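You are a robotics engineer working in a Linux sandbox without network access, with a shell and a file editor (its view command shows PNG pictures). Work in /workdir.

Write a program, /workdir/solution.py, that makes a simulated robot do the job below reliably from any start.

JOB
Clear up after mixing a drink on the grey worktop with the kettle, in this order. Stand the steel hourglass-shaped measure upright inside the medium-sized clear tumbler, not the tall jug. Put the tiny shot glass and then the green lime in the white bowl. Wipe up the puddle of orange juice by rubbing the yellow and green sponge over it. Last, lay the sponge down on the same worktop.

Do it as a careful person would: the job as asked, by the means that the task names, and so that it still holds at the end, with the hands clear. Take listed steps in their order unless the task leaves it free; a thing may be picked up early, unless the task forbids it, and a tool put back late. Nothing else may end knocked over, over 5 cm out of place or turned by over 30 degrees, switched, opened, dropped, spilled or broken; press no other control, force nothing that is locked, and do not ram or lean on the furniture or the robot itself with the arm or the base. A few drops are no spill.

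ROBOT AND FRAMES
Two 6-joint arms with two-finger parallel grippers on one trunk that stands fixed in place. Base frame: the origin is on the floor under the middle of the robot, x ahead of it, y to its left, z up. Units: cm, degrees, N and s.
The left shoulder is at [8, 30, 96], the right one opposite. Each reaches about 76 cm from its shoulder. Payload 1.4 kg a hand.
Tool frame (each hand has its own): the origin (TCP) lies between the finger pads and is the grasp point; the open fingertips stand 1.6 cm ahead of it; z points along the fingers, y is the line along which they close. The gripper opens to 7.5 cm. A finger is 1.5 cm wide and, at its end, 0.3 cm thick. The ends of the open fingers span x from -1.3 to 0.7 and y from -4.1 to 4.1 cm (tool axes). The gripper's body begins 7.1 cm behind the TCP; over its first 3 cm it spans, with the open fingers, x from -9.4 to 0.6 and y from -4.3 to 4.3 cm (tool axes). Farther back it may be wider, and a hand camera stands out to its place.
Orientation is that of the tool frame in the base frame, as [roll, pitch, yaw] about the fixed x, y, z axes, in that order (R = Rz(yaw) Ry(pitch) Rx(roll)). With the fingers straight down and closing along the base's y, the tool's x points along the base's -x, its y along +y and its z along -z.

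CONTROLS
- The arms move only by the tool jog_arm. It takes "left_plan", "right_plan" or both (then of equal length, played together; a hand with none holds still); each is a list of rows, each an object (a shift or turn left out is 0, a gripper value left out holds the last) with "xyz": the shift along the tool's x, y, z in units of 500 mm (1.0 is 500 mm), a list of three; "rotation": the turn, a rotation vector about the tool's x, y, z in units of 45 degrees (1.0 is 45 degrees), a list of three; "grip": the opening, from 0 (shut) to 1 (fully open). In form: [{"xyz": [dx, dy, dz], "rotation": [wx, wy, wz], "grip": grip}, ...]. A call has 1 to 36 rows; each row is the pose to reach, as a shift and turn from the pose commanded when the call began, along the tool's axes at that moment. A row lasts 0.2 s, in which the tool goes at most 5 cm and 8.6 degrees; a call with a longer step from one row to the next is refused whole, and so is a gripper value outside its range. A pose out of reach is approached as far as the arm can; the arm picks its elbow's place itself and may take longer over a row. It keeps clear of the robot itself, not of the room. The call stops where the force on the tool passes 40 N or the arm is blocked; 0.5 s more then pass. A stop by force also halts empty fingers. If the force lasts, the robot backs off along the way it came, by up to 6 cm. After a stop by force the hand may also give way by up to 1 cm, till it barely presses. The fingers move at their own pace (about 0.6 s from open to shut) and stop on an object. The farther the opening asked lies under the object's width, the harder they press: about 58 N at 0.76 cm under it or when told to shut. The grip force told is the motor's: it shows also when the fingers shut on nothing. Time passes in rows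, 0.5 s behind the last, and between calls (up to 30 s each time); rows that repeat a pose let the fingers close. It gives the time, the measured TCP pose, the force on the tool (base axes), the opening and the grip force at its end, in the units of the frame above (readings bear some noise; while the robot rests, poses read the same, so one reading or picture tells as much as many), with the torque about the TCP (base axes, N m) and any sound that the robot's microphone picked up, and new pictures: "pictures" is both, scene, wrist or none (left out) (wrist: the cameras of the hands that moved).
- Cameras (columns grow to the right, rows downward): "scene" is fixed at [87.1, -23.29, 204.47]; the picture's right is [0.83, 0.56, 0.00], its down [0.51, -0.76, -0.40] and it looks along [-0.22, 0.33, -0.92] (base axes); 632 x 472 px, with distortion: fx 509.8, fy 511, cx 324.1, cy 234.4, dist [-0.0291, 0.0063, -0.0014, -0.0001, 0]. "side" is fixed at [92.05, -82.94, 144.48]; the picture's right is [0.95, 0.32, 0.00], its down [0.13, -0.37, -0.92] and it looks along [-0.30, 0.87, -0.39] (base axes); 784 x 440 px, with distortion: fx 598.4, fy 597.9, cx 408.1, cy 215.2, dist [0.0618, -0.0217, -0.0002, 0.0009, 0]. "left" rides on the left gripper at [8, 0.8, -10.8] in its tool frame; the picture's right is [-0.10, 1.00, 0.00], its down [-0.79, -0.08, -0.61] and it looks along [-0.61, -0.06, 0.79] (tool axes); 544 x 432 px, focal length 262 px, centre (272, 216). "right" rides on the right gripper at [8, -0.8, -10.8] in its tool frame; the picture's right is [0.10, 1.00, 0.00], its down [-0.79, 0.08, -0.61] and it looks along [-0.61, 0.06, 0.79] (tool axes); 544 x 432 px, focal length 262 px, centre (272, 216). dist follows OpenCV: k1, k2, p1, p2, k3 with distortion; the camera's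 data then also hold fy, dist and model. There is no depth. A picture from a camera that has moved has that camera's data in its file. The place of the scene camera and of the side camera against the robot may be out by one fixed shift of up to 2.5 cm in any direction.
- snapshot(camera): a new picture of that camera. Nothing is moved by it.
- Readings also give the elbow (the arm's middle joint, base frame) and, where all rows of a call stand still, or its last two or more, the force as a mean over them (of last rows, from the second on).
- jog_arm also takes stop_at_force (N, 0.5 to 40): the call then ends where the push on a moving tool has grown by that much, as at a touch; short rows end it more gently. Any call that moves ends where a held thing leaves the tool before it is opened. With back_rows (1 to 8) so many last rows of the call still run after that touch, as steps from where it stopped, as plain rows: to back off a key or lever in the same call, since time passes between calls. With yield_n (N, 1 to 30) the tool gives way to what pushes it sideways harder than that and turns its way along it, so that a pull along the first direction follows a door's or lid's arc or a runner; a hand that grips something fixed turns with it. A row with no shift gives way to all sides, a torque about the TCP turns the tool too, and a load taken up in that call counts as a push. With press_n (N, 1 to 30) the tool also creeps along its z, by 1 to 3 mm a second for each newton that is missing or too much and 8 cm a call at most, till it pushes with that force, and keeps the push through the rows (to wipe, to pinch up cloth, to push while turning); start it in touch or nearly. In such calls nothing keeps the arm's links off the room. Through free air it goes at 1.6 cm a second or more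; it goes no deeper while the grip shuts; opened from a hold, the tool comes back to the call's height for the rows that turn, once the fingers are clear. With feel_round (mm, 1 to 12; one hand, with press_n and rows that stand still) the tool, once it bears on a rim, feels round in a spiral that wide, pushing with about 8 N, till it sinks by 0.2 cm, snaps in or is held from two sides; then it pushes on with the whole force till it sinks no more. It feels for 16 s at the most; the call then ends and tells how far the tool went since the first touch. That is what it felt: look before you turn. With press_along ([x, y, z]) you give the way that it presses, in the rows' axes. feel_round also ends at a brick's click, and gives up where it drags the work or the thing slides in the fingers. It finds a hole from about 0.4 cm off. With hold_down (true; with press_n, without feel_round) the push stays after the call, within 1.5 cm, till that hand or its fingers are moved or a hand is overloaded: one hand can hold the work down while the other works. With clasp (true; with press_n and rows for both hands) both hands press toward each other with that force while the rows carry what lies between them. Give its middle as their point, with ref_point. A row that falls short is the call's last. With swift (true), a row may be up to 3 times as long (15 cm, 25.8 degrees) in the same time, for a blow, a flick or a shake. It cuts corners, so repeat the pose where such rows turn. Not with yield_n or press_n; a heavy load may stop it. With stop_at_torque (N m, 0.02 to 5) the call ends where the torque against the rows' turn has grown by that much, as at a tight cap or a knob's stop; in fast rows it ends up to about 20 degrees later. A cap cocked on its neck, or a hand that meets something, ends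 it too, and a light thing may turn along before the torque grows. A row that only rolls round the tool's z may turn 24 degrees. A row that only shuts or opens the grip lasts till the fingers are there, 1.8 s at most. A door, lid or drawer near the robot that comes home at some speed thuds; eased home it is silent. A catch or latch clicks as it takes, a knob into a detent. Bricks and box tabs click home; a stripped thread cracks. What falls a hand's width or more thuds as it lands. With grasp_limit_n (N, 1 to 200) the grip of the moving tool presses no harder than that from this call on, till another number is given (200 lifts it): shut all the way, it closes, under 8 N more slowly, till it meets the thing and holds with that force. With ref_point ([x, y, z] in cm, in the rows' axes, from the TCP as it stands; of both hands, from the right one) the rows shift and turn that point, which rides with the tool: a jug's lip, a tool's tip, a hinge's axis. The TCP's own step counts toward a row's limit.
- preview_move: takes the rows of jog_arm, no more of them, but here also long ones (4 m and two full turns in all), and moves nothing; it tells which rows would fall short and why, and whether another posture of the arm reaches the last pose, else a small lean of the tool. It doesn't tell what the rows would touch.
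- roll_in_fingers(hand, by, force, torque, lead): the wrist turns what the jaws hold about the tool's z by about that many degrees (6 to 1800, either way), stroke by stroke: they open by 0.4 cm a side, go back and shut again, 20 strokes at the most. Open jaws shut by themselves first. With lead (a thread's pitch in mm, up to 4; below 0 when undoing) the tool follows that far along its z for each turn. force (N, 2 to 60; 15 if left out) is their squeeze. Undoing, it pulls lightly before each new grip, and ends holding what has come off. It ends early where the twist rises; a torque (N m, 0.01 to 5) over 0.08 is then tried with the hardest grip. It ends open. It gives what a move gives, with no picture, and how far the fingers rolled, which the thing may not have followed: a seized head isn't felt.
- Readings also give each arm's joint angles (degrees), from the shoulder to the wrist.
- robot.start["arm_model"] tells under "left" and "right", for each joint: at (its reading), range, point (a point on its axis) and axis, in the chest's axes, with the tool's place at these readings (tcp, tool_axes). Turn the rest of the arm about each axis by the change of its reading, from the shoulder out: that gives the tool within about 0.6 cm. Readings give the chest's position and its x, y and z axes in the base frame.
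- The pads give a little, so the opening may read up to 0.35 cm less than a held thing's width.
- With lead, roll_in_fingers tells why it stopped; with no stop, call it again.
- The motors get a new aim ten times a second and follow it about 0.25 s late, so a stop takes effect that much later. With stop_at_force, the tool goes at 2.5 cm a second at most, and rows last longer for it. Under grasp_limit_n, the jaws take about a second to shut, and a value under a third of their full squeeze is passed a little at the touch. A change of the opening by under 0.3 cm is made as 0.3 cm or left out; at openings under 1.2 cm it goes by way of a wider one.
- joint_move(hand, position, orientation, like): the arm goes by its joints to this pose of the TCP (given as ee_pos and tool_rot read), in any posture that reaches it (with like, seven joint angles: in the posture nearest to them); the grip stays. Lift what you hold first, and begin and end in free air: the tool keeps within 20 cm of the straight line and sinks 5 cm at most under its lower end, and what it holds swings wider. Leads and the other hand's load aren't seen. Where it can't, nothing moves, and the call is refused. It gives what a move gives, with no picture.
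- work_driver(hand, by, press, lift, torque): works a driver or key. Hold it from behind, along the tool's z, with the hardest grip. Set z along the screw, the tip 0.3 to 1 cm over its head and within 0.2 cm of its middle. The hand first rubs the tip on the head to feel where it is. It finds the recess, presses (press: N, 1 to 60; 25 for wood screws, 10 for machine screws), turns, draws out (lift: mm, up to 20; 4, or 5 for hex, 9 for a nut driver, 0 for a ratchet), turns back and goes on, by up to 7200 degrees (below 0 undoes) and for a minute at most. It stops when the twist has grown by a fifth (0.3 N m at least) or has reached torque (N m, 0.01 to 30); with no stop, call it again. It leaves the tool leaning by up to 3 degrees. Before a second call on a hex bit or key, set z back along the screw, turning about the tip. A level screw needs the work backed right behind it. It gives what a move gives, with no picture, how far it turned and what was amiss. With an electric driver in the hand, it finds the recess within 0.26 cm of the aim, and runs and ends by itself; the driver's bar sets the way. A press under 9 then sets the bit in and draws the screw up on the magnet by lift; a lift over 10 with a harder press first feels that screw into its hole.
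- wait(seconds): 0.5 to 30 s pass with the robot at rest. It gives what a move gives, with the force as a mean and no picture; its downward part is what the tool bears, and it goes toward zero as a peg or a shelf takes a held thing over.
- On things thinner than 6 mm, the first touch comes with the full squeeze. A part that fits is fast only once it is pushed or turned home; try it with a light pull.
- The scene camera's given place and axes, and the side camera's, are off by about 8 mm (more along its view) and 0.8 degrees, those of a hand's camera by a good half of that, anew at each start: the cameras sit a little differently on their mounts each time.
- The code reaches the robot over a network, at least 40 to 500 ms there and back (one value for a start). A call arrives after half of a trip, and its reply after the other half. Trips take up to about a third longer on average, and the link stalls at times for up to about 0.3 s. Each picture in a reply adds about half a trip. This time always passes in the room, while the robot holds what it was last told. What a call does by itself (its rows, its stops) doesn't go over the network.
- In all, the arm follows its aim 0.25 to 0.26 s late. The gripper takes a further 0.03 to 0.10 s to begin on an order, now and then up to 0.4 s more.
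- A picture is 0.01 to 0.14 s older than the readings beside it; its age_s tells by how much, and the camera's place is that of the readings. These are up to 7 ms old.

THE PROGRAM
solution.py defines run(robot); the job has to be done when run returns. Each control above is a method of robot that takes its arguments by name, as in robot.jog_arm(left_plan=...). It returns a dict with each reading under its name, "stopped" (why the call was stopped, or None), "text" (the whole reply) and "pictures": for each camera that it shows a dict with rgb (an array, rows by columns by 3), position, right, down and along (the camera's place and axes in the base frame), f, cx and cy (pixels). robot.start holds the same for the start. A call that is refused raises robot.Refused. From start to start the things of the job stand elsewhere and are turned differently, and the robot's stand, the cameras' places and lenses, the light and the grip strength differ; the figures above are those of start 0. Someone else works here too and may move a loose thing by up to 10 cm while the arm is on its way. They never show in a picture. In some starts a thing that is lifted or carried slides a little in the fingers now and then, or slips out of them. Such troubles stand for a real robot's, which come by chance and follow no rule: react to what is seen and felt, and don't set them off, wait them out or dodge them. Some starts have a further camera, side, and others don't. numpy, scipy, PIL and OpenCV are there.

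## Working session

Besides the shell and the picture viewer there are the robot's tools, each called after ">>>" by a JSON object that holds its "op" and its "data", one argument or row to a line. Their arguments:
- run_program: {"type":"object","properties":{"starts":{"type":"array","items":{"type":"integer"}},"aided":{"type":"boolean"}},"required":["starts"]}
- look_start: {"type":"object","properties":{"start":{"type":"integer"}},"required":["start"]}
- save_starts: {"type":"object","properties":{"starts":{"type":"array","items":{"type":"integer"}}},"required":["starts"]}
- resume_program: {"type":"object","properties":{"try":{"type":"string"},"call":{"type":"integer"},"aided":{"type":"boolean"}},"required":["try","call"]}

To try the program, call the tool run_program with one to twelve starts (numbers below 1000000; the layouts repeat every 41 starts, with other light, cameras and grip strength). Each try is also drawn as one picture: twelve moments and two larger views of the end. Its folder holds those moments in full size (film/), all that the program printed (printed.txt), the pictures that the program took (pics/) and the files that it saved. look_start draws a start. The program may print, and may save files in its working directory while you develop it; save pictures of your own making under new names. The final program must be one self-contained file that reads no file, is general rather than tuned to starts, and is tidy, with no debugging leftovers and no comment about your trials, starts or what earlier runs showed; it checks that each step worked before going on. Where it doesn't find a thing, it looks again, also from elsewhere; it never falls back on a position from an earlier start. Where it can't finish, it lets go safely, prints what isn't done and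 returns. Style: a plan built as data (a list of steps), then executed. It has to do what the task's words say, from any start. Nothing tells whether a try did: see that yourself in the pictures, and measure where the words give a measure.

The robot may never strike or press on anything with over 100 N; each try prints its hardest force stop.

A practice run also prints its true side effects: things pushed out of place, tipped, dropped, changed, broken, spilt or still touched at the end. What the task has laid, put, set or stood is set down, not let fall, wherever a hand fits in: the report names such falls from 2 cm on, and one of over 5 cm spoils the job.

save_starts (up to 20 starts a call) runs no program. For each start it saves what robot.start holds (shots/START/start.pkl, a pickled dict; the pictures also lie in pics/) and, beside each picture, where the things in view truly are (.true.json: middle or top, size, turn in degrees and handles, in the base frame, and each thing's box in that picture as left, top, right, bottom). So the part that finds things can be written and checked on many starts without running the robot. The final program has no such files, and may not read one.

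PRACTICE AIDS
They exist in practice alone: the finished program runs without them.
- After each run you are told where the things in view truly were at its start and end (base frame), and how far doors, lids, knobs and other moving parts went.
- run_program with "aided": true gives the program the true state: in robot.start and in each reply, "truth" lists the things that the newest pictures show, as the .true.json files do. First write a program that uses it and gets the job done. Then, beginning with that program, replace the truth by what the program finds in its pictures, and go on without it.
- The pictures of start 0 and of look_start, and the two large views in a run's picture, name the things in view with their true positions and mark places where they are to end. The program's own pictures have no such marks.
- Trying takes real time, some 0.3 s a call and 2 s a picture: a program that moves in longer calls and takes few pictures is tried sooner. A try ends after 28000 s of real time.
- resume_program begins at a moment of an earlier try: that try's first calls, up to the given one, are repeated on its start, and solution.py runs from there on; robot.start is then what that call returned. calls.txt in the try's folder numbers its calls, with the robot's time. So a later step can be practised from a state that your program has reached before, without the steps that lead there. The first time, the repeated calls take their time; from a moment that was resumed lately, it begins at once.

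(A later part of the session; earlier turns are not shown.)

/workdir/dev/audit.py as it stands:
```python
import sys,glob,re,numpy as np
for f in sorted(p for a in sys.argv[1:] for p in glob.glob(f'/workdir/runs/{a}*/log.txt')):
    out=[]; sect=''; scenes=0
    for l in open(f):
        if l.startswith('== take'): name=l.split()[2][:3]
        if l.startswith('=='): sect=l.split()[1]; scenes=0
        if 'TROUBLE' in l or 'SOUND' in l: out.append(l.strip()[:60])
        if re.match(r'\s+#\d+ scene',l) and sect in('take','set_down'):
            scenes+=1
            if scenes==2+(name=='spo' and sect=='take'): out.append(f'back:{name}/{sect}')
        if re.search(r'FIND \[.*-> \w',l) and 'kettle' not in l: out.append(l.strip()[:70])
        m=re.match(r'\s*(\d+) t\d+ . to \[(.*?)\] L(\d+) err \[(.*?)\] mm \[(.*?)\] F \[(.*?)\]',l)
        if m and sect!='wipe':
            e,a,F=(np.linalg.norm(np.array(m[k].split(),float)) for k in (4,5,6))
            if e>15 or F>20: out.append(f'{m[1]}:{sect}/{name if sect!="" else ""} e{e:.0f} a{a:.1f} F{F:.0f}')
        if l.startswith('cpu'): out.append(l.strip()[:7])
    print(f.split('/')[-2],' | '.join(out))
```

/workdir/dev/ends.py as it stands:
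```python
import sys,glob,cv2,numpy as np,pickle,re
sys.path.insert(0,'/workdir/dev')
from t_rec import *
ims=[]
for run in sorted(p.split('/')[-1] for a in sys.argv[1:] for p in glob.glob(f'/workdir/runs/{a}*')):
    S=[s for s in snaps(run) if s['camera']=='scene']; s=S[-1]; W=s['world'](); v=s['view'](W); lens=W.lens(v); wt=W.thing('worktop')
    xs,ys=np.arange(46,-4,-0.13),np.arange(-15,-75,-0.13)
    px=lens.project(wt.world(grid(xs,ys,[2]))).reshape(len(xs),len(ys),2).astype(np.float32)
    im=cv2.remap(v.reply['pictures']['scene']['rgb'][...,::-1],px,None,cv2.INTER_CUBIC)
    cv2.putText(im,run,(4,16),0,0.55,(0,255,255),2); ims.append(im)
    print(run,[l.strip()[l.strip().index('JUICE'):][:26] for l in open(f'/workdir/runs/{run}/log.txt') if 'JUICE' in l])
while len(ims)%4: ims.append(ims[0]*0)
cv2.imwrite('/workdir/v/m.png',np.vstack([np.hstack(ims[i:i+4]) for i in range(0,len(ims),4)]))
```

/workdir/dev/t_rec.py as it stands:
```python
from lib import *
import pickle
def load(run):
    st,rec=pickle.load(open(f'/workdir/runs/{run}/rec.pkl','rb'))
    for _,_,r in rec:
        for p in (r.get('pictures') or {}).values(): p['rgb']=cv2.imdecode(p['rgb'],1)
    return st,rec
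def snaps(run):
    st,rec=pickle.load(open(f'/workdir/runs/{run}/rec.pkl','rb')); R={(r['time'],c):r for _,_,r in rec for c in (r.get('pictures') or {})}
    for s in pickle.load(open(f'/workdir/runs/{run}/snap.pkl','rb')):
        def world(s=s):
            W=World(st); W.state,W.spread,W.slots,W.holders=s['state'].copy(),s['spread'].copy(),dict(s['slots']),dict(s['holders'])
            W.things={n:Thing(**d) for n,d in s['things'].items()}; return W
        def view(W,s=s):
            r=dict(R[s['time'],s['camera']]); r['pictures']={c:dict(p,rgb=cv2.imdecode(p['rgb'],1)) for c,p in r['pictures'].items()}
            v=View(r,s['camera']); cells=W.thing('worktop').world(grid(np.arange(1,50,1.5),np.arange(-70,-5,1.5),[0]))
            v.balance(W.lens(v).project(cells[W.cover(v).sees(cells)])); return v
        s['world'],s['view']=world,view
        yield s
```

```bash
cd /workdir; cat src/b_pictures.py
```

```text
# ---------------------------------------------------------------------------------------- pictures

class Lens:
    """A camera's place, axes and optics."""

    def __init__(self, picture):
        self.place = np.array(picture["position"], float)
        axes = np.array([picture["right"], picture["down"], picture["along"]], float).T
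        self.axes = Rotation.from_matrix(axes).as_matrix()
        self.focal = np.array([picture["f"], picture.get("fy", picture["f"])])
        self.centre = np.array([picture["cx"], picture["cy"]]) - 0.5
        self.dist = np.array(picture.get("dist", np.zeros(5)), float)

    def at(self, place, axes):
        lens = copy.copy(self)
        lens.place, lens.axes = place, axes
        return lens

    def depth(self, points):
        return (points - self.place) @ self.axes[:, 2]

    def project(self, points):
        local = (points - self.place) @ self.axes
        flat = np.clip(local[..., :2] / np.maximum(local[..., 2:], 0.1), -3, 3)
        if self.dist.any():
            k1, k2, p1, p2, k3 = self.dist
            x, y = flat[..., 0], flat[..., 1]
            r2 = x * x + y * y
            gain = 1 + r2 * (k1 + r2 * (k2 + r2 * k3))
            flat = np.stack([x * gain + 2 * p1 * x * y + p2 * (r2 + 2 * x * x),
                             y * gain + p1 * (r2 + 2 * y * y) + 2 * p2 * x * y], -1)
        return flat * self.focal + self.centre


def sample(image, pixels):
    """Interpolated image values at an array of pixels."""
    flat = np.asarray(pixels, np.float32).reshape(-1, 2)
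    rows = np.pad(flat, ((0, -len(flat) % 512), (0, 0))).reshape(-1, 512, 2)
    values = cv2.remap(image, rows, None, cv2.INTER_LINEAR, borderMode=cv2.BORDER_REPLICATE)
    return values.reshape((-1,) + image.shape[2:])[:len(flat)].reshape(pixels.shape[:-1] + image.shape[2:])


def blur(image, sigma):
    return cv2.GaussianBlur(image, (0, 0), sigma)


def disc(radius):
    return cv2.getStructuringElement(cv2.MORPH_ELLIPSE, (2 * radius + 1, 2 * radius + 1))


class View:
    """One picture with the readings beside it, and its brightness and colour maps."""

    def __init__(self, reply, camera):
        picture = reply["pictures"][camera]
        self.camera, self.reply, self.lens = camera, reply, Lens(picture)
        self.log = np.log(np.asarray(picture["rgb"], np.float32) + 6)
        self.size = np.array(self.log.shape[1::-1])
        self.maps, self.slopes = {}, {}

    def balance(self, pixels):
        """Express brightness and colours against the grey found at these pixels."""
        pixels = pixels[self.shows(pixels)]
        red, green, blue = np.moveaxis(self.log, -1, 0)
        raw = np.stack([self.log.mean(-1), red - green, blue - green], -1)
        grey = np.median(sample(raw, pixels) if len(pixels) > 30 else raw[::8, ::8].reshape(-1, 3), 0)
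        light, red, blue = np.moveaxis(raw - grey, -1, 0)
        lit = np.clip(light + 2.0, 0, 0.6) / 0.6
        self.maps = {
            "light": np.ascontiguousarray(light),
            "lime": lit * np.clip(-blue / 1.1 - 3 * np.maximum(red, 0) - 2 * np.maximum(0.5 * blue - red, 0), 0, 1),
            "green": lit * np.clip((0.16 * blue - red) / 0.5, 0, 1),
            "orange": lit * np.clip((red + 0.3 * blue) / 0.14, 0, 1) * np.clip(-blue / 0.1, 0, 1),
            "cream": lit * np.clip(-blue / 0.14, 0, 1) * np.clip((blue + 0.55) / 0.2, 0, 1),
        }
        self.slopes = {}

    def shows(self, pixels, margin=3):
        return ((pixels > margin) & (pixels < self.size - 1 - margin)).all(-1)

    def slope(self, name):
        """Gradient of a map; for 'glass', the structure tensor of the brightness."""
        if name not in self.slopes:
            image = blur(self.maps["light"], 0.6) if name == "glass" else blur(self.maps[name], 0.9)
            gx, gy = cv2.Sobel(image, -1, 1, 0) / 8, cv2.Sobel(image, -1, 0, 1) / 8
            self.slopes[name] = (blur(np.dstack([gx * gx - gy * gy, 2 * gx * gy, gx * gx + gy * gy]), 1.0)
                                 if name == "glass" else np.dstack([gx, gy]))
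        return self.slopes[name]

    def edge(self, kind, pixels, normals):
        """Strength (1 is a fair edge) of an edge of this kind, across these outward normals."""
        nx, ny = normals[..., 0], normals[..., 1]
        if kind == "outer":                  # the outermost among the edges in glass or bright steel
            here, *beyond = (np.tanh(self.edge("glass", pixels + step * normals, normals) / 2) for step in (0, 4, 7))
            return 3 * (here - 0.65 * np.maximum(np.max(beyond, 0), 0))
        if kind == "glass":
            tensor = sample(self.slope("glass"), pixels)
            across = tensor[..., 0] * (nx * nx - ny * ny) + tensor[..., 1] * 2 * nx * ny
            return (np.sqrt(np.maximum(tensor[..., 2] + across, 0) / 2)
                    - np.sqrt(np.maximum(tensor[..., 2] - across, 0) / 2)) / 0.012
        name, scale = {"bright": ("light", -0.03), "dark": ("light", 0.04)}.get(kind, (kind, -0.08))
        slope = sample(self.slope(name), pixels)
        return (slope[..., 0] * nx + slope[..., 1] * ny) / scale


# ------------------------------------------------------------------------------------------ things

@dataclass
class Thing:
    """A thing with its foot's middle at `foot`, and its own axes."""
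    name: str
    foot: np.ndarray
    axes: np.ndarray
    border: np.ndarray = None                # a puddle's shape

    def world(self, points):
        return self.foot + np.asarray(points, float) @ self.axes.T

    def own(self, points):
        return (points - self.foot) @ self.axes

    @property
    def lying(self):
        return self.axes[2, 2] < 0.5

    @property
    def height(self):
        if self.name in PROFILES:
            return PROFILES[self.name][-1][0]
        return {"lime": 2 * LIME[2], "sponge": 2 * SPONGE[2]}.get(self.name, 0.0)

    @property
    def middle(self):
        return self.world(UP * self.height / 2)

    @property
    def pivot(self):
        """The point about which it may be turned as it is set down."""
        return UP * LIME[2] * (self.name == "lime")

    def hulls(self):
        """Convex point sets that make up the thing's body."""
        spokes = compass(round_angles(16))
        if self.name == "lime":
            return [self.world(np.vstack([(spokes * np.cos(a) + UP * np.sin(a)) * LIME + UP * LIME[2]
                                          for a in np.radians([-75, -35, 0, 35, 75])]))]
        rings = [self.world(spokes * r + UP * z) for z, r in PROFILES.get(self.name, [])]
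        corners = grid(np.linspace(-1, 1, 4), [-1, 0, 1], [-1, 1])
        return ([np.vstack(pair) for pair in zip(rings, rings[1:])] +
                [self.world((middle + corners * half) @ turn(UP * yaw).T)
                 for yaw, middle, half in BOXES.get(self.name, [])])

    def distance(self, points):
        """How far points are from the thing (negative inside it)."""
        own = self.own(points)
        if self.name == "worktop":
            x, y, z = np.moveaxis(own, -1, 0)
            return np.minimum(np.maximum(-x, z), np.minimum(np.maximum(-x - 4, -y), WORKTOP[0] - x))
        if self.name == "lime":
            return (np.linalg.norm((own - UP * LIME[2]) / LIME, axis=-1) - 1) * LIME[2]
        result = np.full(own.shape[:-1], np.inf)
        if self.name in PROFILES:
            table = section(self.name)
            rows = np.clip((own[..., 2] + 10) * 20 + 0.5, 0, len(table) - 1).astype(int)
            result = table[rows, np.minimum(np.hypot(own[..., 0], own[..., 1]) * 20 + 0.5, 399).astype(int)]
        for yaw, middle, half in BOXES.get(self.name, []):
            excess = abs(own @ turn(UP * yaw) - middle) - half
            result = np.minimum(result, np.linalg.norm(np.maximum(excess, 0), axis=-1) + np.minimum(excess.max(-1), 0))
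        return result

    def outline(self, eye):
        """Edges seen from `eye`, as (kind, points, tangents, outward directions)."""
        eye = self.own(eye)
        if self.name == "worktop":
            along = np.linspace(0, 1, 24)[:, None]
            depth, width = WORKTOP
            edges = [("bright", [depth, -22, 0] - along * [0, width - 22, 0], [0, 1, 0], [1, 0, 0])]
            if eye[2] > 60:
                edges.append(("bright", along * [0.6 * depth, 0, 0], [1, 0, 0], [0, 1, 0]))
        elif self.name == "puddle":
            tangents = unit(np.roll(self.border, -1, 0) - np.roll(self.border, 1, 0))
            edges = [("orange", self.border, tangents, np.cross(tangents, UP))]
        elif self.name == "sponge":
            edges = [("green", *sponge_border(eye))]
        elif self.name == "lime":
            edges = [("lime", *lime_border(eye))]
        else:
            edges = round_edges(self.name, eye)
        return [(kind, self.world(points), np.broadcast_to(tangents, points.shape) @ self.axes.T,
                 np.broadcast_to(out, points.shape) @ self.axes.T)
                for kind, points, tangents, out in edges if len(points)]


def toppled(name, point, yaw):
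    """A round thing on its side, its middle over a point of what it lies on and its rim toward `yaw`."""
    (_, foot), (height, rim) = PROFILES[name][0], PROFILES[name][-1]
    axes = attitude(yaw, 90 + np.degrees(np.arctan2(rim - foot, height)))
    return Thing(name, point + UP * (foot + rim) / 2 - axes[:, 2] * height / 2, axes)


@lru_cache(None)
def section(name):
    """Distances to a round thing, by height (from 10 cm below it) and radius, in steps of 0.5 mm."""
    inner = HOLLOWS.get(name, PROFILES[name][-1:])
    polygon = np.array([(0, 0)] + PROFILES[name] + inner[::-1] + [(inner[0][0], 0)])
    body = cv2.fillPoly(np.zeros((900, 400), np.uint8), [np.int32(np.round((polygon[:, ::-1] + [0, 10]) * 20))], 1)
    outside, inside = (cv2.distanceTransform(mask, cv2.DIST_L2, cv2.DIST_MASK_PRECISE) for mask in (1 - body, body))
    return (outside - inside) / 20


def sponge_border(eye):
    """The border of the green pad: its lower edge on the sides that face the eye."""
    points, out = [], []
    for normal, count in (([1, 0, 0], 7), ([-1, 0, 0], 7), ([0, 1, 0], 10), ([0, -1, 0], 10)):
        along, middle = np.cross(UP, normal) * (SPONGE - 0.8), normal * SPONGE
        height = 2 * SPONGE[2] - (SPONGE_PAD if (eye - middle) @ normal > 0 else 0.1)
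        points.append(middle + UP * height + np.linspace(-1, 1, count)[:, None] * along)
        out.append(np.tile(normal, (count, 1)))
    return np.vstack(points), np.cross(UP, np.vstack(out)), np.vstack(out)


def lime_border(eye):
    sight = (eye - UP * LIME[2]) / LIME
    near = 1 / np.linalg.norm(sight)
    u = unit(np.cross(sight, [1, 0.3, 0]) + np.cross(sight, UP) * 3)
    out = compass(round_angles(48)) @ np.array([u, np.cross(unit(sight), u), 0 * u])
    points = unit(sight) * near + out * np.sqrt(max(1 - near ** 2, 0))
    return points * LIME + UP * LIME[2], np.cross(unit(sight), out) * LIME, out * LIME


def round_edges(name, eye):
    profile = np.array(PROFILES[name])
    height, radius = profile[-1]
    slope = (eye[2] - height) / np.hypot(*eye[:2])
    spokes = compass(round_angles(48 if radius > 3 else 32))
    if eye[2] < height:                      # from below, only the near side of the rim shows
        spokes = compass(bearing(eye) + np.linspace(-70, 70, 20))
    side_kind = "glass" if name == "tumbler" else "outer"
    dark = slope > {"measure": 0.25, "shot glass": 1.5}.get(name, np.inf)
    kind = "bright" if name == "bowl" else "dark" if dark else side_kind
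    radius -= 0.1 * (name == "tumbler")
    edges = [(kind, spokes * radius + UP * height, np.cross(UP, spokes), spokes + 20 * UP * (eye[2] < height))]
    if slope < 1.5 and name != "bowl":
        z = np.linspace(0.6, height - 0.4, 12)
        r = np.interp(z, *profile.T)
        flare = (np.interp(z + 0.05, *profile.T) - r) / 0.05
        cosine = (r + flare * (eye[2] - z)) / np.hypot(*eye[:2])
        z, r, flare, cosine = (v[abs(cosine) < 0.95, None] for v in (z, r, flare, cosine))
        for side in (-1, 1):
            out = compass(bearing(eye) + side * np.degrees(np.arccos(cosine[:, 0])))
            edges.append((side_kind, out * r + UP * z, out * flare + UP, out))
        out = compass(bearing(eye) + (np.linspace(-55, 55, 16) if eye[2] > 0 else np.linspace(100, 260, 20)))
        edges.append((side_kind, out * profile[0, 1], np.cross(UP, out), out - UP))
    return edges


def finger_outline(gap):
    """The fingers' edges in the tool frame, in the form of Thing.outline."""
    edges = []
    for side in (-1, 1):
        corners = (FINGER_EDGE + [0, gap / 2, 0]) * [1, side, 1]
        points = np.vstack([a + (b - a) * (np.arange(n)[:, None] + 0.5) / n
                            for a, b, n in zip(corners, corners[1:], (6, 6, 2, 5, 4, 5))])
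        tangents = np.repeat(unit(np.diff(corners, axis=0)), (6, 6, 2, 5, 4, 5), axis=0)
        edges.append(("dark", points, tangents, points - [-0.3, side * (gap / 2 + 0.15), -3.0]))
    return edges


@lru_cache(None)
def hand_balls(gap):
    """Balls that fill the hand with its camera, as rows of x, y, z (tool frame) and radius."""
    finger = [(1.35, 0.18, (0.4, -0.4)), (0.0, 0.27, (0.35, -0.6, -1.5)), (-1.3, 0.38, (0.3, -1.2, -2.6)),
              (-3.0, 0.65, (0.2, -2.0, -4.3)), (-4.8, 0.95, (0.0, -3.0, -6.2)), (-6.5, 1.3, (-0.3, -4.0, -7.6))]
    balls = [(x, side * (gap / 2 + r), z, r) for z, r, xs in finger for x in xs for side in (-1, 1)]
    edge = np.vstack([np.linspace(FINGER_EDGE[1], FINGER_EDGE[0], 6, endpoint=False), [[1, 2, -5.3], [1, 2.3, -6]]])
    balls += [(x - 0.3, side * (gap / 2 + y - 0.3), z, 0.35) for x, y, z in edge for side in (-1, 1)]
    balls += [(x, y, -8.7, 3.0) for x in (-1.8, -7.0) for y in (-2.5, 2.5)]
    balls += [(-4.4, 0, -13, 4.0), (-9, 0, -17, 4.0), (1.5, 0, -12, 1.4), (5, 0, -12, 1.4), (9, 0, -12, 2.3)]
    return np.array(balls)


def hand_hulls(gap):
    """Convex point sets that make up the hand, in the tool frame."""
    hulls = [grid([-9.4, 0.9], [-5, 5], [-10, -6])]
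    for side in (-1, 1):
        for part in (FINGER_EDGE[1:], np.vstack([FINGER_EDGE[[0, 1, 6]], [[1, 2.6, -7], [-8.7, 0, -6]]])):
            hulls.append((part + [0, gap / 2, 0]) * [1, side, 1])
    return hulls
```

```bash
cd /workdir; python3 dev/audit.py 026_ 2>&1 | tail -30; python3 dev/ends.py 026_; ls runs | tail -40 | tr '\n' ' '
```

```text
026_start52 cpu 65.
026_start54 cpu 37.
026_start55 cpu 65.
026_start56 cpu 48.
026_start58 back:sho/take | !! TROUBLE the shot glass is not where it was | #21 scene FIND ['shot glass', 'shot glass'] -> sho[45.3 -10.0 91.0]  s | 99:set_down/lim e24 a4.0 F2 | cpu 45.
026_start59 cpu 50.
026_start60 cpu 48.
026_start61 back:sho/set_down | !! TROUBLE the bowl is not where it was | 58:make_way/sho e29 a5.5 F6 | #25 scene FIND ['bowl'] -> bow[51.9 -25.3 91.0]  bow>[51.9 -25.3 91.0] | 60:set_down/sho e25 a5.8 F7 | back:sho/set_down | !! TROUBLE the bowl is not where it was | 68:make_way/sho e32 a5.1 F12 | #31 scene FIND ['bowl'] -> bow[58.4 -28.4 91.0]  bow>[58.4 -28.4 91.0] | 70:set_down/sho e32 a5.4 F7 | !! TROUBLE the shot glass cannot be brought to the worktop | 75:make_way/sho e32 a5.4 F9 | 77:set_down/sho e32 a5.8 F9 | 80:set_down/sho e32 a5.7 F8 | 82:set_down/sho e32 a6.0 F9 | 83:set_down/sho e32 a6.0 F9 | 84:set_down/sho e36 a6.8 F1 | 85:set_down/sho e36 a7.1 F1 | !! TROUBLE the right arm was stopped: stopped in row 5 (righ | 88:make_way/sho e36 a6.3 F1 | 89:make_way/sho e35 a6.5 F2 | !! TROUBLE the right arm was stopped: stopped in row 6 (righ | 92:make_way/sho e32 a5.4 F8 | 94:set_down/sho e33 a6.1 F9 | 97:set_down/sho e37 a6.8 F2 | 98:set_down/sho e38 a7.3 F2 | !! TROUBLE the right arm was stopped: stopped in row 6 (righ | 101:make_way/sho e39 a6.7 F1 | 102:make_way/sho e39 a6.6 F1 | !! TROUBLE the right arm was stopped: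 stopped in row 5 (righ | 105:make_way/sho e34 a5.6 F8 | 107:set_down/sho e40 a8.4 F1 | 108:set_down/sho e38 a7.8 F1 | !! TROUBLE the right arm was stopped: stopped in row 6 (righ | 111:make_way/sho e39 a6.9 F1 | 112:make_way/sho e34 a6.2 F10 | 114:set_down/sho e38 a7.1 F2 | 115:set_down/sho e37 a7.2 F1 | !! TROUBLE the right arm was stopped: stopped in row 6 (righ | 118:make_way/sho e34 a5.8 F9 | 120:set_down/sho e39 a8.0 F0 | 121:set_down/sho e39 a7.6 F1 | !! TROUBLE the right arm was stopped: stopped in row 6 (righ | 122:set_down/sho e37 a7.2 F1 | 123:set_down/sho e38 a7.3 F1 | !! TROUBLE the right arm was stopped: stopped in row 6 (righ | cpu 43.
026_start63 cpu 49.
026_start64 back:mea/set_down | cpu 74.
026_start65 50:take/sho e18 a2.4 F8 | 84:set_down/lim e15 a1.8 F8 | cpu 50.
026_start66 back:mea/take | !! TROUBLE the fingers did not close on the measure | back:mea/take | !! TROUBLE the fingers did not close on the measure | back:mea/take | !! TROUBLE the fingers did not close on the measure | back:mea/take | !! TROUBLE the fingers did not close on the measure | back:mea/take | !! TROUBLE the fingers did not close on the measure | back:mea/take | !! TROUBLE the fingers did not close on the measure | back:mea/take | !! TROUBLE the fingers did not close on the measure | back:mea/take | !! TROUBLE the fingers did not close on the measure | back:mea/take | !! TROUBLE the fingers did not close on the measure | back:mea/take | !! TROUBLE the fingers did not close on the measure | cpu 43.
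026_start52 ['JUICE seen 0.95 wet 0']
026_start54 ['JUICE seen 1.00 wet 0']
026_start55 ['JUICE seen 0.97 wet 0']
026_start56 ['JUICE seen 1.00 wet 0']
026_start58 ['JUICE seen 0.99 wet 0']
026_start59 ['JUICE seen 0.96 wet 0']
026_start60 ['JUICE seen 1.00 wet 0']
026_start61 []
026_start63 ['JUICE seen 1.00 wet 0']
026_start64 ['JUICE seen 1.00 wet 0']
026_start65 ['JUICE seen 1.00 wet 0']
026_start66 []
020_start43 020_start44 020_start45 020_start49 020_start51 020_start53 020_start88 020_start89 020_start98 021_start17 021_start32 021_start53 022_start128 023_start128 023_start49 023_start53 024_start128 024_start14 024_start27 024_start30 024_start49 024_start53 025_start14 025_start27 025_start43 025_start45 025_start49 025_start53 026_start52 026_start54 026_start55 026_start56 026_start58 026_start59 026_start60 026_start61 026_start63 026_start64 026_start65 026_start66 
```

View /workdir/v/m.png

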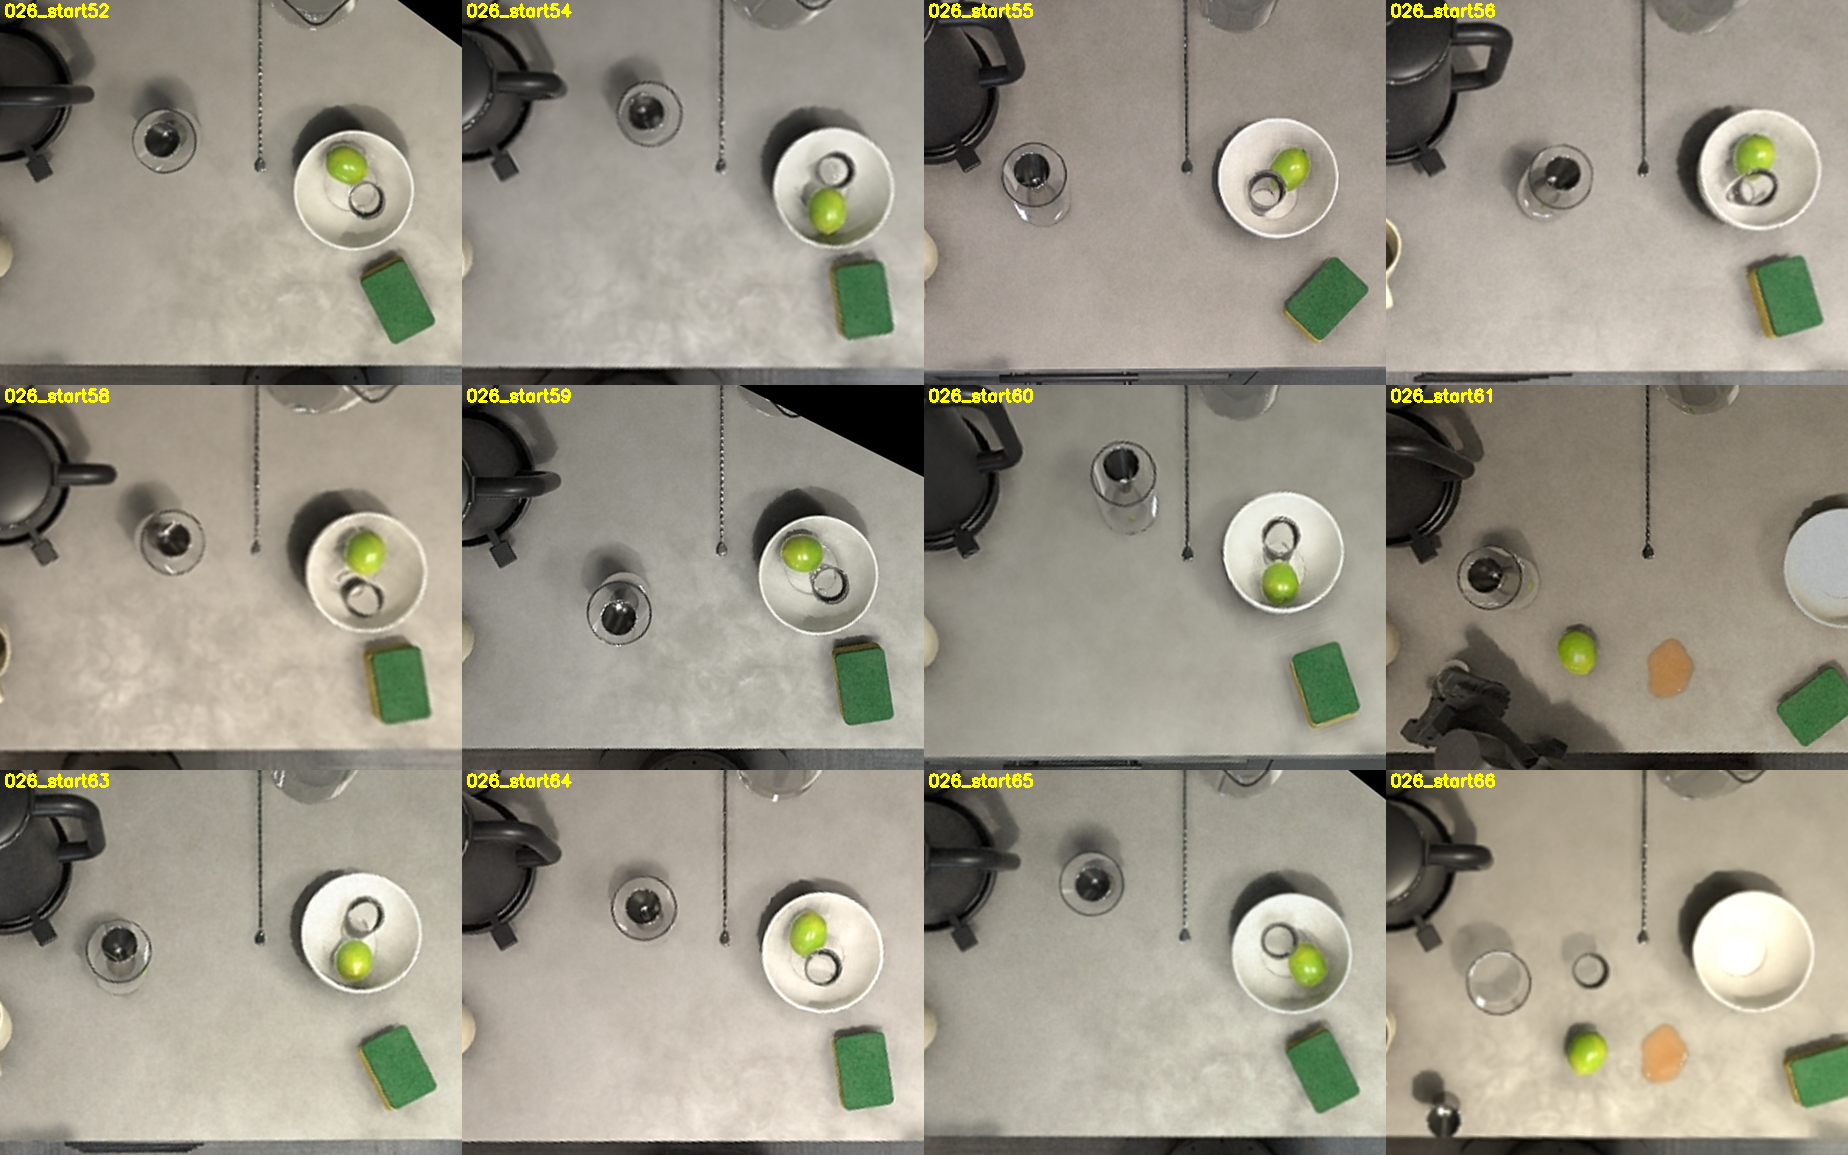

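```bash
cd /workdir; cat src/f_planner.py
```

```text
# ---------------------------------------------------------------------------------------- planning

@dataclass(frozen=True)
class Grip:
    """How a thing is held."""
    seats: tuple                             # (height of a point on its axis, how far that is ahead of the TCP, cost)
    width: float
    force: float
    skews: tuple = ()                        # allowed angles between the hand's heading and its long axis
    sways: tuple = (0,)                      # allowed slopes of the line along which the fingers close
    give: float = 1.3                        # by how much the fingers may close beyond its width
    low_seats: tuple = ()                    # further seats for when it lies on its side

    @property
    def opening(self):
        return min(self.width + 2.2, GAP)

    def fits(self, gap):
        return self.width - self.give < gap < self.width + 0.9


GRIPS = {
    "measure": Grip(((7.8, 0, 0), (8.4, 0.1, 1), (8.5, 0.8, 2.5)), 4.2, 35, low_seats=((0.8, 0.3, 3), (0.8, 1, 6))),
    "shot glass": Grip(((4.5, 0, 0), (5.3, 0.1, 1.2), (5.7, 0.7, 3), (5.9, 1.5, 8)), 4.6, 35,
                       low_seats=((3.5, 0.3, 0), (2.2, 0.3, 1), (1.0, 0.3, 2.5), (1.0, 1, 5))),
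    "lime": Grip(((2.5, 0.2, 0), (2.7, 0.7, 1.2)), 4.75, 25, (0, -15, 15, -30, 30), (0, -12, 12)),
    "sponge": Grip(((2.4, 0, 0),), 6.2, 12, (0,), (0, -10, 10, -20, 20), 4.4),
}


@dataclass
class Goal:
    """Places where a thing may be set down."""
    feet: np.ndarray
    costs: np.ndarray
    entry: float                             # height of its foot from which it goes straight down
    tilts: tuple = (0,)                      # by how much it may be tilted as it is let go
    support: str = "worktop"
    drop: float = 0.0                        # how far above these places it is let go
    axes: np.ndarray = field(default_factory=lambda: np.eye(3))      # its own axes there
    spins: tuple = tuple(round_angles(40))   # the turns about its upright axis that are as good
    strokes: np.ndarray = None               # shifts that it must be able to make there
    sight: np.ndarray = None                 # a line of sight that the arm should leave open


@dataclass
class Move:
    """A hand's pose at a thing; `held` is that thing in the tool frame."""
    cost: float
    hand: str = None
    place: np.ndarray = None
    axes: np.ndarray = None
    held: Thing = None
    slant: float = 0.0                       # of the load at the start of its way down

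    def way_down(self, entry):
        """Places and axes in which the load sinks from the entry height and comes upright."""
        foot, shares = self.place + self.axes @ self.held.foot, np.linspace(1, 0, 7)
        slanted = leaned(self.axes, self.slant * np.maximum(1.2 * shares - 0.2, 0))
        rise = max(entry - foot[2], 2.0) + 0.035 * self.slant
        return foot + np.outer(rise * shares, UP) - slanted @ self.held.foot, slanted


def leaned(axes, angle):
    """The tool's axes with the fingers raised by an angle."""
    return axes @ turn(np.multiply.outer(angle, [0, -1.0, 0]))


def seen_from(thing, place, axes):
    return Thing(thing.name, axes.T @ (thing.foot - place), axes.T @ thing.axes)


class Planner:
    """Chooses poses and routes by reach and clearance among the things as they stand now."""

    SPARE = 0.3                              # reach that is always kept in hand
    NEAREST = 19.0                           # how far ahead of the trunk the hands stay

    def __init__(self, world, without=None):
        self.arms = world.kinematics
        self.errors = {hand: world.errors(hand) for hand in HANDS}
        self.things = {thing.name: thing for thing in world.standing() if thing.name not in ("puddle", without)}
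        self.target = None                   # a wide container, to which the fingers may come closer

    def spare(self, hand, place, axes):
        return self.arms[hand].spare(place, axes, *self.errors[hand])

    def distance(self, points, ignored=()):
        middle = points.reshape(-1, 3).mean(0)
        extent = apart(points, middle).max() + 18
        return np.min([thing.distance(points) + 0.25 * (name == self.target) for name, thing in self.things.items()
                       if name == "worktop" or (name not in ignored and apart(thing.foot, middle) < extent)], axis=0)

    def balls(self, hand, place, axes, gap):
        """The middles and radii of balls that fill the hand and its arm, for arrays of poses."""
        arm, balls = self.arms[hand], hand_balls(round(gap, 1))
        bones = arm.skeleton(arm.inverse(place, axes)[0])
        links = np.einsum("kb,nbi->nki", [[0, 1, 0, 0], [0, .7, .3, 0], [0, .35, .65, 0], [0, 0, 1, 0], [0, 0, 0, 1]], bones)
        return np.concatenate([place[:, None] + apply(axes[:, None], balls[:, :3]), links], 1), np.r_[balls[:, 3], [4.5] * 5]

    def clearance(self, hand, place, axes, gap):
        points, radii = self.balls(hand, place, axes, gap)
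        return (self.distance(points) - radii).min(1)

    def hiding(self, hand, place, axes, sight):
        """A cost that grows as the arm comes near a line of sight."""
        points, radii = self.balls(hand, place, axes, GAP)
        distances = np.linalg.norm(np.cross(points - sight[0], unit(sight[1] - sight[0])), axis=-1)
        return np.maximum(14 - (distances - radii).min(1), 0)

    def load_clearance(self, place, axes, held, support=None):
        points = place[:, None] + apply(axes[:, None], np.unique(np.vstack(held.hulls()), axis=0))
        if support:
            points = points + UP * np.maximum(TOP + 2 - points[..., 2:], 0)
        return self.distance(points, (support,)).min(1)

    def costs(self, hand, place, axes, gap):
        """What speaks against each pose; infinite where it cannot be taken."""
        spare = self.spare(hand, place, axes)
        costs, able = np.full(len(place), np.inf), spare > self.SPARE
        if able.any():
            clear = self.clearance(hand, place[able], axes[able], gap)
            costs[able] = (np.interp(clear, [0, 0.4, 0.9, 1.6], [5, 1.8, 0.5, 0], np.inf)
                           + np.interp(spare[able], [self.SPARE, 0.8, 1.5, 2.5], [4, 1.2, 0.35, 0]))
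        return costs

    def awkwardness(self, hand, place, axes):
        joints = self.arms[hand].inverse(place, axes)[0]
        lean = np.degrees(np.arccos(np.clip(-axes[:, 2, 2], -1, 1)))
        return ((lean - 30) / 35) ** 2 + ((joints[:, 4] - 90) / 50) ** 2 + (joints[:, 5] / 90) ** 2

    def grasps(self, thing):
        """All ways to take a thing, the best first, each with a key for how it then sits in the hand."""
        grip = GRIPS[thing.name]
        headings = np.add.outer([0, 180], grip.skews).ravel() if grip.skews else round_angles(40)
        leans = np.r_[-40:70:5] if grip.skews else np.r_[-150:-25:5, 30:155:5] if thing.lying else np.r_[-40:50:5, 50:86:2.5]
        seats = np.array(grip.seats + grip.low_seats * int(thing.lying))
        options = grid(headings, leans, grip.sways, range(len(seats)))
        axes = thing.axes @ attitude(options[:, 0], options[:, 1]) @ turn(np.outer(options[:, 2], [1, 0, 0]))
        height, ahead, risk = seats[options[:, 3].astype(int)].T
        place = thing.world(np.outer(height, UP)) - ahead[:, None] * axes[:, :, 2]
        skews = (options[:, 0] + 90) % 180 - 90 if grip.skews else 0
        moves = []
        for hand in HANDS:
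            costs = np.maximum(self.costs(hand, place, axes, grip.opening),
                               self.costs(hand, *self.stand_off(hand, place, axes), grip.opening))
            costs += self.awkwardness(hand, place, axes) + (options[:, 2] / 12) ** 2 + (skews / 20) ** 2 + risk
            moves += [(Move(costs[k], hand, place[k], axes[k]), (hand, *options[k, 1:]))
                      for k in np.flatnonzero(np.isfinite(costs))]
        return sorted(moves, key=lambda move: move[0].cost)

    def grasp(self, thing, goal):
        """The best way to take a thing so that it can then be brought to the goal."""
        best, onward = Move(np.inf), {}
        for move, key in self.grasps(thing):
            if move.cost >= best.cost:
                break
            move.held = seen_from(thing, move.place, move.axes)
            if key not in onward:
                onward[key] = self.set_down(move.hand, move.held, goal, best.cost - move.cost).cost
            move.cost += onward[key]
            best = move if move.cost < best.cost else best
        return best

    def placings(self, hand, held, goal, limit):
        """The reachable poses that put a load at the goal, and their costs without regard to clearance."""
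        spins, tilts = grid(goal.spins, goal.tilts).T
        axes, pivot = leaned(goal.axes @ turn(np.outer(spins, UP)) @ held.axes.T, tilts), held.pivot
        offsets, middle = pivot + UP * goal.drop - axes @ held.world(pivot), goal.feet.mean(0)
        hopeful = self.spare(hand, middle + offsets, axes) > -np.linalg.norm(goal.feet - middle, axis=1).max() - 1
        which, way = grid(np.arange(len(goal.feet)), np.flatnonzero(hopeful)).T
        place, axes = goal.feet[which] + offsets[way], axes[way]
        costs = goal.costs[which] + (tilts[way] / (1 + max(goal.tilts))) ** 2 + self.awkwardness(hand, place, axes)
        able = costs < limit
        able[able] = self.spare(hand, place[able], axes[able]) > self.SPARE
        return place[able], axes[able], costs[able]

    def set_down(self, hand, held, goal, limit=np.inf, near=None):
        """The best way to bring what a hand holds to the goal, if possible `near` an earlier choice."""
        self.target = "bowl" if goal.support == "bowl" else None
        place, axes, costs = self.placings(hand, held, goal, limit)
        if near:
            costs += np.linalg.norm(place - near.place, axis=1) / 5 + np.linalg.norm(axes - near.axes, axis=(1, 2))
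        if goal.sight is not None:
            costs += self.hiding(hand, place + UP * (goal.entry - TOP), axes, goal.sight)
        best, gap, order = Move(limit), GRIPS[held.name].width + 0.8, np.argsort(costs)
        for first in range(0, len(order), 150):
            batch = order[first:first + 150]
            if costs[batch[0]] >= best.cost:
                break
            strains = self.costs(hand, place[batch], axes[batch], gap)
            for _, strain, k in sorted(zip(costs[batch] + strains, strains, batch))[:20]:
                if costs[k] + strain >= best.cost:
                    break
                way_out = self.stand_off(hand, place[k], axes[k], np.array([0.3, 0.6, 1]))
                strain = max(strain, self.costs(hand, *way_out, gap).max())
                if goal.strokes is not None:
                    strain = max(strain, self.stroke_costs(Move(0.0, hand, place[k], axes[k], held), goal.strokes).max())
                for slant in (0, 10, 20):
                    move = Move(costs[k] + slant / 15, hand, place[k], axes[k], held, slant)
                    if move.cost + strain < best.cost:
                        move.cost += max(strain, self.costs(hand, *move.way_down(goal.entry), gap).max())
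                        best = move if move.cost < best.cost else best
        return best if best.hand else Move(np.inf)

    def stroke_costs(self, move, strokes):
        """What speaks against sliding a load over the worktop by each of these shifts."""
        poses = move.place + strokes, np.tile(move.axes, (len(strokes), 1, 1))
        clear = self.load_clearance(*poses, move.held, "worktop")
        return (self.costs(move.hand, *poses, GRIPS[move.held.name].width - 1)
                + np.where(clear < 0.3, np.inf, np.maximum(1.5 - clear, 0) ** 2))

    def raising(self, hand, place, axes, most):
        """The least turn in the arm's plane, of `most` at most, that brings each pose well within reach."""
        arm, angles = self.arms[hand], np.arange(0, most + 1, 2.5)
        across = unit(np.cross(place + axes @ arm.wrist - arm.foot, UP))
        raised = turn(across[..., None, :] * angles[:, None]) @ axes[..., None, :, :]
        spare = np.minimum(self.spare(hand, place[..., None, :], raised), self.SPARE + 0.7)
        return across * angles[spare.argmax(-1)][..., None]

    def retreats(self, hand, place, axes, rises=(0, 3, 6, 10, 15), backs=(0, 5, 10, 18)):
        """The pose itself, then the reachable ones so far above and behind it."""
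        places = place + grid(rises, backs)[1:] @ [UP, unit((self.arms[hand].foot - place) * [1, 1, 0])]
        turned = turn(self.raising(hand, places, axes, 45)) @ axes
        able = (self.spare(hand, places, turned) > 0.5 * self.SPARE) & (places[:, 0] > min(place[0] - 1, self.NEAREST))
        return [(place, axes)] + list(zip(places[able], turned[able]))

    def stand_off(self, hand, place, axes, share=1.0):
        """The pose from which the hand comes in to a grasp and to which it withdraws, or a share of the way."""
        up, back, part = 4.0 * UP, -3.0 * axes[..., :, 2], np.asarray(share)[..., None]
        return place + up * part + back * part ** 2, turn(part * self.raising(hand, place + up + back, axes, 12.5)) @ axes

    def step_back(self, hand, pose, gap, sight):
        """A near and free pose in which the arm leaves a line of sight open."""
        places, axes = (np.array(part) for part in zip(*self.retreats(hand, *pose)))
        lengths = np.linalg.norm(places - pose[0], axis=1)
        costs = self.costs(hand, places, axes, gap) + self.hiding(hand, places, axes, sight) + abs(lengths - 11) / 3
        return places[costs.argmin()], axes[costs.argmin()]

    def route(self, hand, start, end, gap, held=None):
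        """Poses between which the joints can go straight, from start to end, clear of everything."""
        if self.spare(hand, *end) < 0:
            raise Trouble("a pose is out of reach")
        arm, nodes = self.arms[hand], [self.retreats(hand, *pose) for pose in (start, end)]
        joints = [np.array([arm.inverse(*pose)[0] for pose in poses]) for poses in nodes]
        ends = np.array([start[0], end[0]])

        def clear(place, axes):
            clearance = self.clearance(hand, place, axes, gap)
            return np.minimum(clearance, self.load_clearance(place, axes, held)) if held else clearance

        at_ends = clear(ends, np.array([start[1], end[1]])) - 0.3
        if at_ends[1] < -0.6:
            raise Trouble("there is no room for the hand")

        def leg(a, b, margin):
            length = np.linalg.norm(arm.forward(a)[0] - arm.forward(b)[0]) + abs(a - b).max() / 4
            place, axes = arm.forward(np.linspace(a, b, int(length / 1.5) + 2))
            needed = np.minimum(margin, (at_ends + 0.25 * np.linalg.norm(place[:, None] - ends, axis=-1)).min(1))
            overhang = np.maximum(3 - self.things["worktop"].own(place)[:, 0], 0).mean() if held else 0
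            return length * (1 + overhang) if (clear(place, axes) >= needed).all() else np.inf

        for margin in (2.5, 1.5, 0.7):
            out, home = (np.array([leg(side[0], node, margin) for node in side]) for side in joints)
            spans = np.linalg.norm(np.array([p for p, _ in nodes[0]])[:, None] - [p for p, _ in nodes[1]], axis=-1)
            least, best = out[:, None] + spans + home, (np.inf,)
            for i, j in zip(*np.unravel_index(np.argsort(least, axis=None), least.shape)):
                if not least[i, j] < best[0] - 8:
                    break
                best = min(best, (out[i] + leg(joints[0][i], joints[1][j], margin) + home[j], i, j))
            if np.isfinite(best[0]):
                return [nodes[0][best[1]], nodes[1][best[2]], end]
        raise Trouble("no clear route")
```

```bash
cd /workdir; head -75 runs/026_start61/log.txt | tail -48 | cut -c1-200; echo; grep -v "^ *[0-9]* t" runs/026_start66/log.txt | head -30| cut -c1-220
```

```text
  #10 left pud72 lim69 bow65 wor20 mea58 tum63 sho48  J[0.0 -1.2 -2.1 -0.1 0.0 -0.0]
 24 t60 l to [41.6 21.9 98.8] L45 err [-0.2 -0.4 -0.6] mm [-0.2 0.1 0.0] F [0.7 -1.0 1.5] gap 6.4 
 25 grip 35 {'grip': 0.0} gaps 4.15 7.5 29.9 0.1 
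 26 t64 l to [41.5 21.9 104.5] L44 err [-0.7 0.2 -3.3] mm [0.3 0.4 -0.4] F [-3.5 0.2 -3.8] gap 4.15 
  #11 left mea60 pud71 lim68 bow70 sho46  J[0.0 -1.2 -2.1 -0.1 0.0 -0.0] held [5.3 0.0 5.2][-40.2 -0.2 -40.8]
== set_down  
 28 t70 l to [57.4 14.9 109.1] L45 err [-2.6 -1.1 2.1] mm [0.2 0.0 0.3] F [-5.5 2.4 -5.4] gap 4.15 
  #12 scene pud73 lim75 spo74 bow78 wor86 tum91 sho78 
  #13 left mea65 bow86 wor74 tum77 sho60  J[0.1 -1.3 -2.2 -0.2 0.0 -0.1] held [5.3 0.0 5.3][-39.9 -0.2 -41.2]
 31 t75 l to [57.4 14.9 109.1] L45 err [0.2 -0.2 2.5] mm [-0.4 -0.4 -0.0] F [-6.7 1.3 -4.7] gap 4.15 
  #14 left mea62 bow85 wor76 tum94 sho59  J[0.1 -1.3 -2.2 -0.2 0.0 -0.1] held [5.3 0.0 5.3][-39.8 -0.2 -41.2]
 33 t78 l to [57.4 14.9 109.1] L44 err [0.7 -0.1 -5.4] mm [0.0 0.4 -0.1] F [0.2 0.3 -1.7] gap 4.15 
 34 t80 l to [57.4 14.9 103.0] L44 err [1.8 -0.3 -1.0] mm [-0.1 0.4 -0.0] F [11.7 -4.2 4.1] gap 4.15 
 35 t81 l to [57.4 14.9 101.5] L44 err [0.5 -0.2 -1.0] mm [-0.1 0.4 -0.0] F [6.4 -3.0 2.2] gap 4.15 
 36 t83 l to [57.4 14.9 100.0] L45 err [1.3 1.0 1.2] mm [0.1 -0.6 0.3] F [9.1 -2.0 2.1] gap 4.15 
 37 grip  {'grip': 0.6666666666666666} gaps 4.96 7.5 0.2 0.1 
 38 t87 l to [55.5 15.6 106.2] L46 err [1.7 0.6 4.1] mm [0.1 -1.1 0.4] F [0.6 0.2 -2.6] gap 4.96 
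== survey
 39 t90 l to [27.5 30.0 111.4] L49 err [-2.2 0.2 2.6] mm [0.1 -0.9 -0.1] F [1.5 -1.8 1.5] gap 4.96 
  #15 scene pud72 wor87 lim75 spo74 bow78 mea89 tum86 sho78  mea>[57.5 15.1 92.5]
== take shot glass 
 41 t105 r to [56.1 2.6 101.3] L52 err [-1.0 -0.9 -1.3] mm [-0.1 0.4 0.0] F [-6.0 -3.3 -1.6] gap 6.79 
  #16 scene pud72 spo74 bow82 wor87 mea89 tum84 
  #17 right lim65 bow81 wor65 mea17 tum65 sho46  J[-4.9 -0.3 -0.9 -0.2 -0.4 -0.1]
 44 t109 r to [57.5 3.4 98.6] L53 err [1.4 -0.9 0.0] mm [0.1 -0.1 -0.1] F [-2.2 -1.8 0.3] gap 6.79 
  #18 right lim55 wor59 mea1 tum72 sho51  J[-5.0 -0.4 -1.0 -0.4 -0.5 -0.2]
 46 t112 r to [58.2 3.8 95.5] L52 err [-0.0 -1.2 -3.1] mm [0.2 0.3 0.1] F [-6.8 -3.4 -0.3] gap 6.79 
 47 grip 35 {'grip': 0.0} gaps 4.96 4.39 0.1 30.1 
 48 t117 r to [56.3 2.3 100.9] L51 err [-1.4 -0.8 -12.6] mm [-0.8 1.5 0.2] F [5.9 3.8 0.1] gap 4.5 
  #19 right sho48 lim55 bow73 wor45 mea5 tum74  J[-4.9 -0.4 -1.0 -0.4 -0.4 -0.1] held [0.5 0.0 0.5][-45.0 0.3 -35.5]
== set_down  
 50 t122 r to [59.1 -13.6 100.5] L50 err [4.6 6.3 7.8] mm [1.3 -1.7 0.7] F [6.0 3.1 0.8] gap 4.5 
  #20 scene pud48 lim75 spo74 bow-15 wor87 mea89 tum86 
  #21 right sho31 bow20 wor68  J[-5.0 -0.3 -0.9 -0.3 -0.5 -0.1] held [0.5 0.0 0.6][-44.3 0.3 -36.4]
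 53 t128 r to [42.4 -18.5 101.4] L49 err [-4.5 -3.5 -2.3] mm [-0.6 1.2 -0.2] F [3.5 0.4 2.1] gap 4.5 
  #22 scene pud74 lim75 spo70 bow6 wor87 mea90 tum86 
  #23 right sho27 pud67 spo47 bow-11 mea14 tum72  J[-5.0 -0.4 -0.8 -0.2 -0.5 -0.2] held [0.5 0.0 0.6][-44.3 0.3 -36.4]
!! TROUBLE the bowl is not where it was
== recover 
 56 grip  {} gaps 4.96 4.5 0.1 30.4 
 57 t135 r to [42.0 -18.8 101.6] L49 err [-0.8 -1.5 0.3] mm [-0.2 0.0 -0.3] F [-1.2 -1.0 -3.3] gap 4.5 
== make_way  
 58 t137 r to [42.0 -16.6 94.7] L56 err [16.0 3.2 23.6] mm [1.5 -5.2 -0.7] F [1.6 0.7 5.7] gap 4.49 
== survey
  #24 scene pud73 wor87 lim75 spo70 bow3 mea89 tum86 
  #25 scene FIND ['bowl'] -> bow[51.9 -25.3 91.0]  bow>[51.9 -25.3 91.0]
== set_down  
 60 t143 r to [53.1 -24.2 100.5] L45 err [-18.7 11.7 -11.9] mm [2.3 5.2 1.3] F [-6.0 2.3 -1.7] gap 4.49 

  #1 scene wor81  wor>[35.7 46.3 91.0]
  #2 scene FIND ['puddle', 'lime', 'sponge', 'bowl', 'kettle', 'mug', 'tumbler', 'shot glass', 'measure'] -> pud[44.2 -5.9 91.0] lim[44.8 4.5 91.0] spo[42.1 -27.1 91.0] bow[58.2 -15.7 91.0] ket[69.4 31.1 91.0] mug[47.7 3
== tour left
  #3 left pud74 wor70 lim72 spo58 bow83 mea37 tum68 sho44  J[-1.3 -0.7 -0.7 -0.3 0.0 -0.4] wor>[36.3 45.9 91.0] pud>[45.2 -5.5 91.0] lim>[45.8 4.7 91.0] spo>[43.2 -26.5 91.0] bow>[59.0 -15.3 91.0] tum>[55.3 16.3 91.0] sh
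  #4 left pud70 wor83 lim70 spo63 bow82 tum74 sho57  J[-1.0 -0.8 -0.8 -0.3 0.0 -0.2]
== tour right
  #5 right pud73 wor79 lim72 spo71 bow78 mea45 tum71 sho53  J[1.3 2.5 -1.0 -0.4 0.0 0.1] spo>[43.7 -26.6 91.0] bow>[59.5 -15.3 91.0] sho>[57.2 4.8 91.0]
  #6 right pud66 wor78 lim73 bow79 mea66 tum77 sho61  J[1.1 2.4 -1.1 -0.3 0.1 -0.0]
== survey
  #7 scene pud73 wor83 lim75 spo73 bow66 mea79 tum86 sho74  mea>[42.9 24.2 91.0]
== take measure 
  #8 scene pud73 lim75 spo73 bow65 wor83 mea52 tum86 sho74 
  #9 left lim59 wor78 mea-5 tum66 sho43  J[-1.1 -0.8 -0.6 -0.1 0.0 -0.2]
  #10 scene pud73 lim75 spo73 bow64 wor83 mea80 tum86 sho74 
  #11 left pud73 lim70 bow87 wor71 mea-25 tum50 sho51  J[-1.6 -0.8 -0.5 -0.1 0.1 -0.2] P[0.0 -0.1 0.1 -0.4 -0.5 -0.3]
  #12 left wor80 mea14 tum58 sho46  J[-1.5 -0.8 -0.4 -0.1 0.1 -0.2]
 29 grip 35 {'grip': 0.0} gaps 0.0 7.5 0.0 0.1 
!! TROUBLE the fingers did not close on the measure
== recover 
 30 grip  {} gaps 0.0 7.5 0.0 0.1 
== survey
  #13 scene pud73 wor83 lim75 spo73 bow64 mea81 tum86 sho74  pud>[45.7 -5.5 91.0] mea>[42.7 25.0 91.0]
== take measure 
  #14 scene pud73 lim75 spo73 bow62 wor83 mea44 tum86 sho74 
  #15 left wor79 mea10 tum79 sho49  J[-1.5 -0.8 -0.4 -0.2 0.1 -0.2]
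  #16 scene pud73 lim75 spo73 bow61 wor83 mea81 tum86 sho74 
  #17 left lim69 wor54 mea-14 tum52 sho48  J[-1.6 -0.8 -0.4 -0.2 0.1 -0.2]
  #18 left wor78 mea20 tum73 sho49  J[-1.7 -0.8 -0.4 -0.3 0.1 -0.2]
 47 grip 35 {'grip': 0.0} gaps 0.0 7.5 27.4 0.1 
!! TROUBLE the fingers did not close on the measure
```

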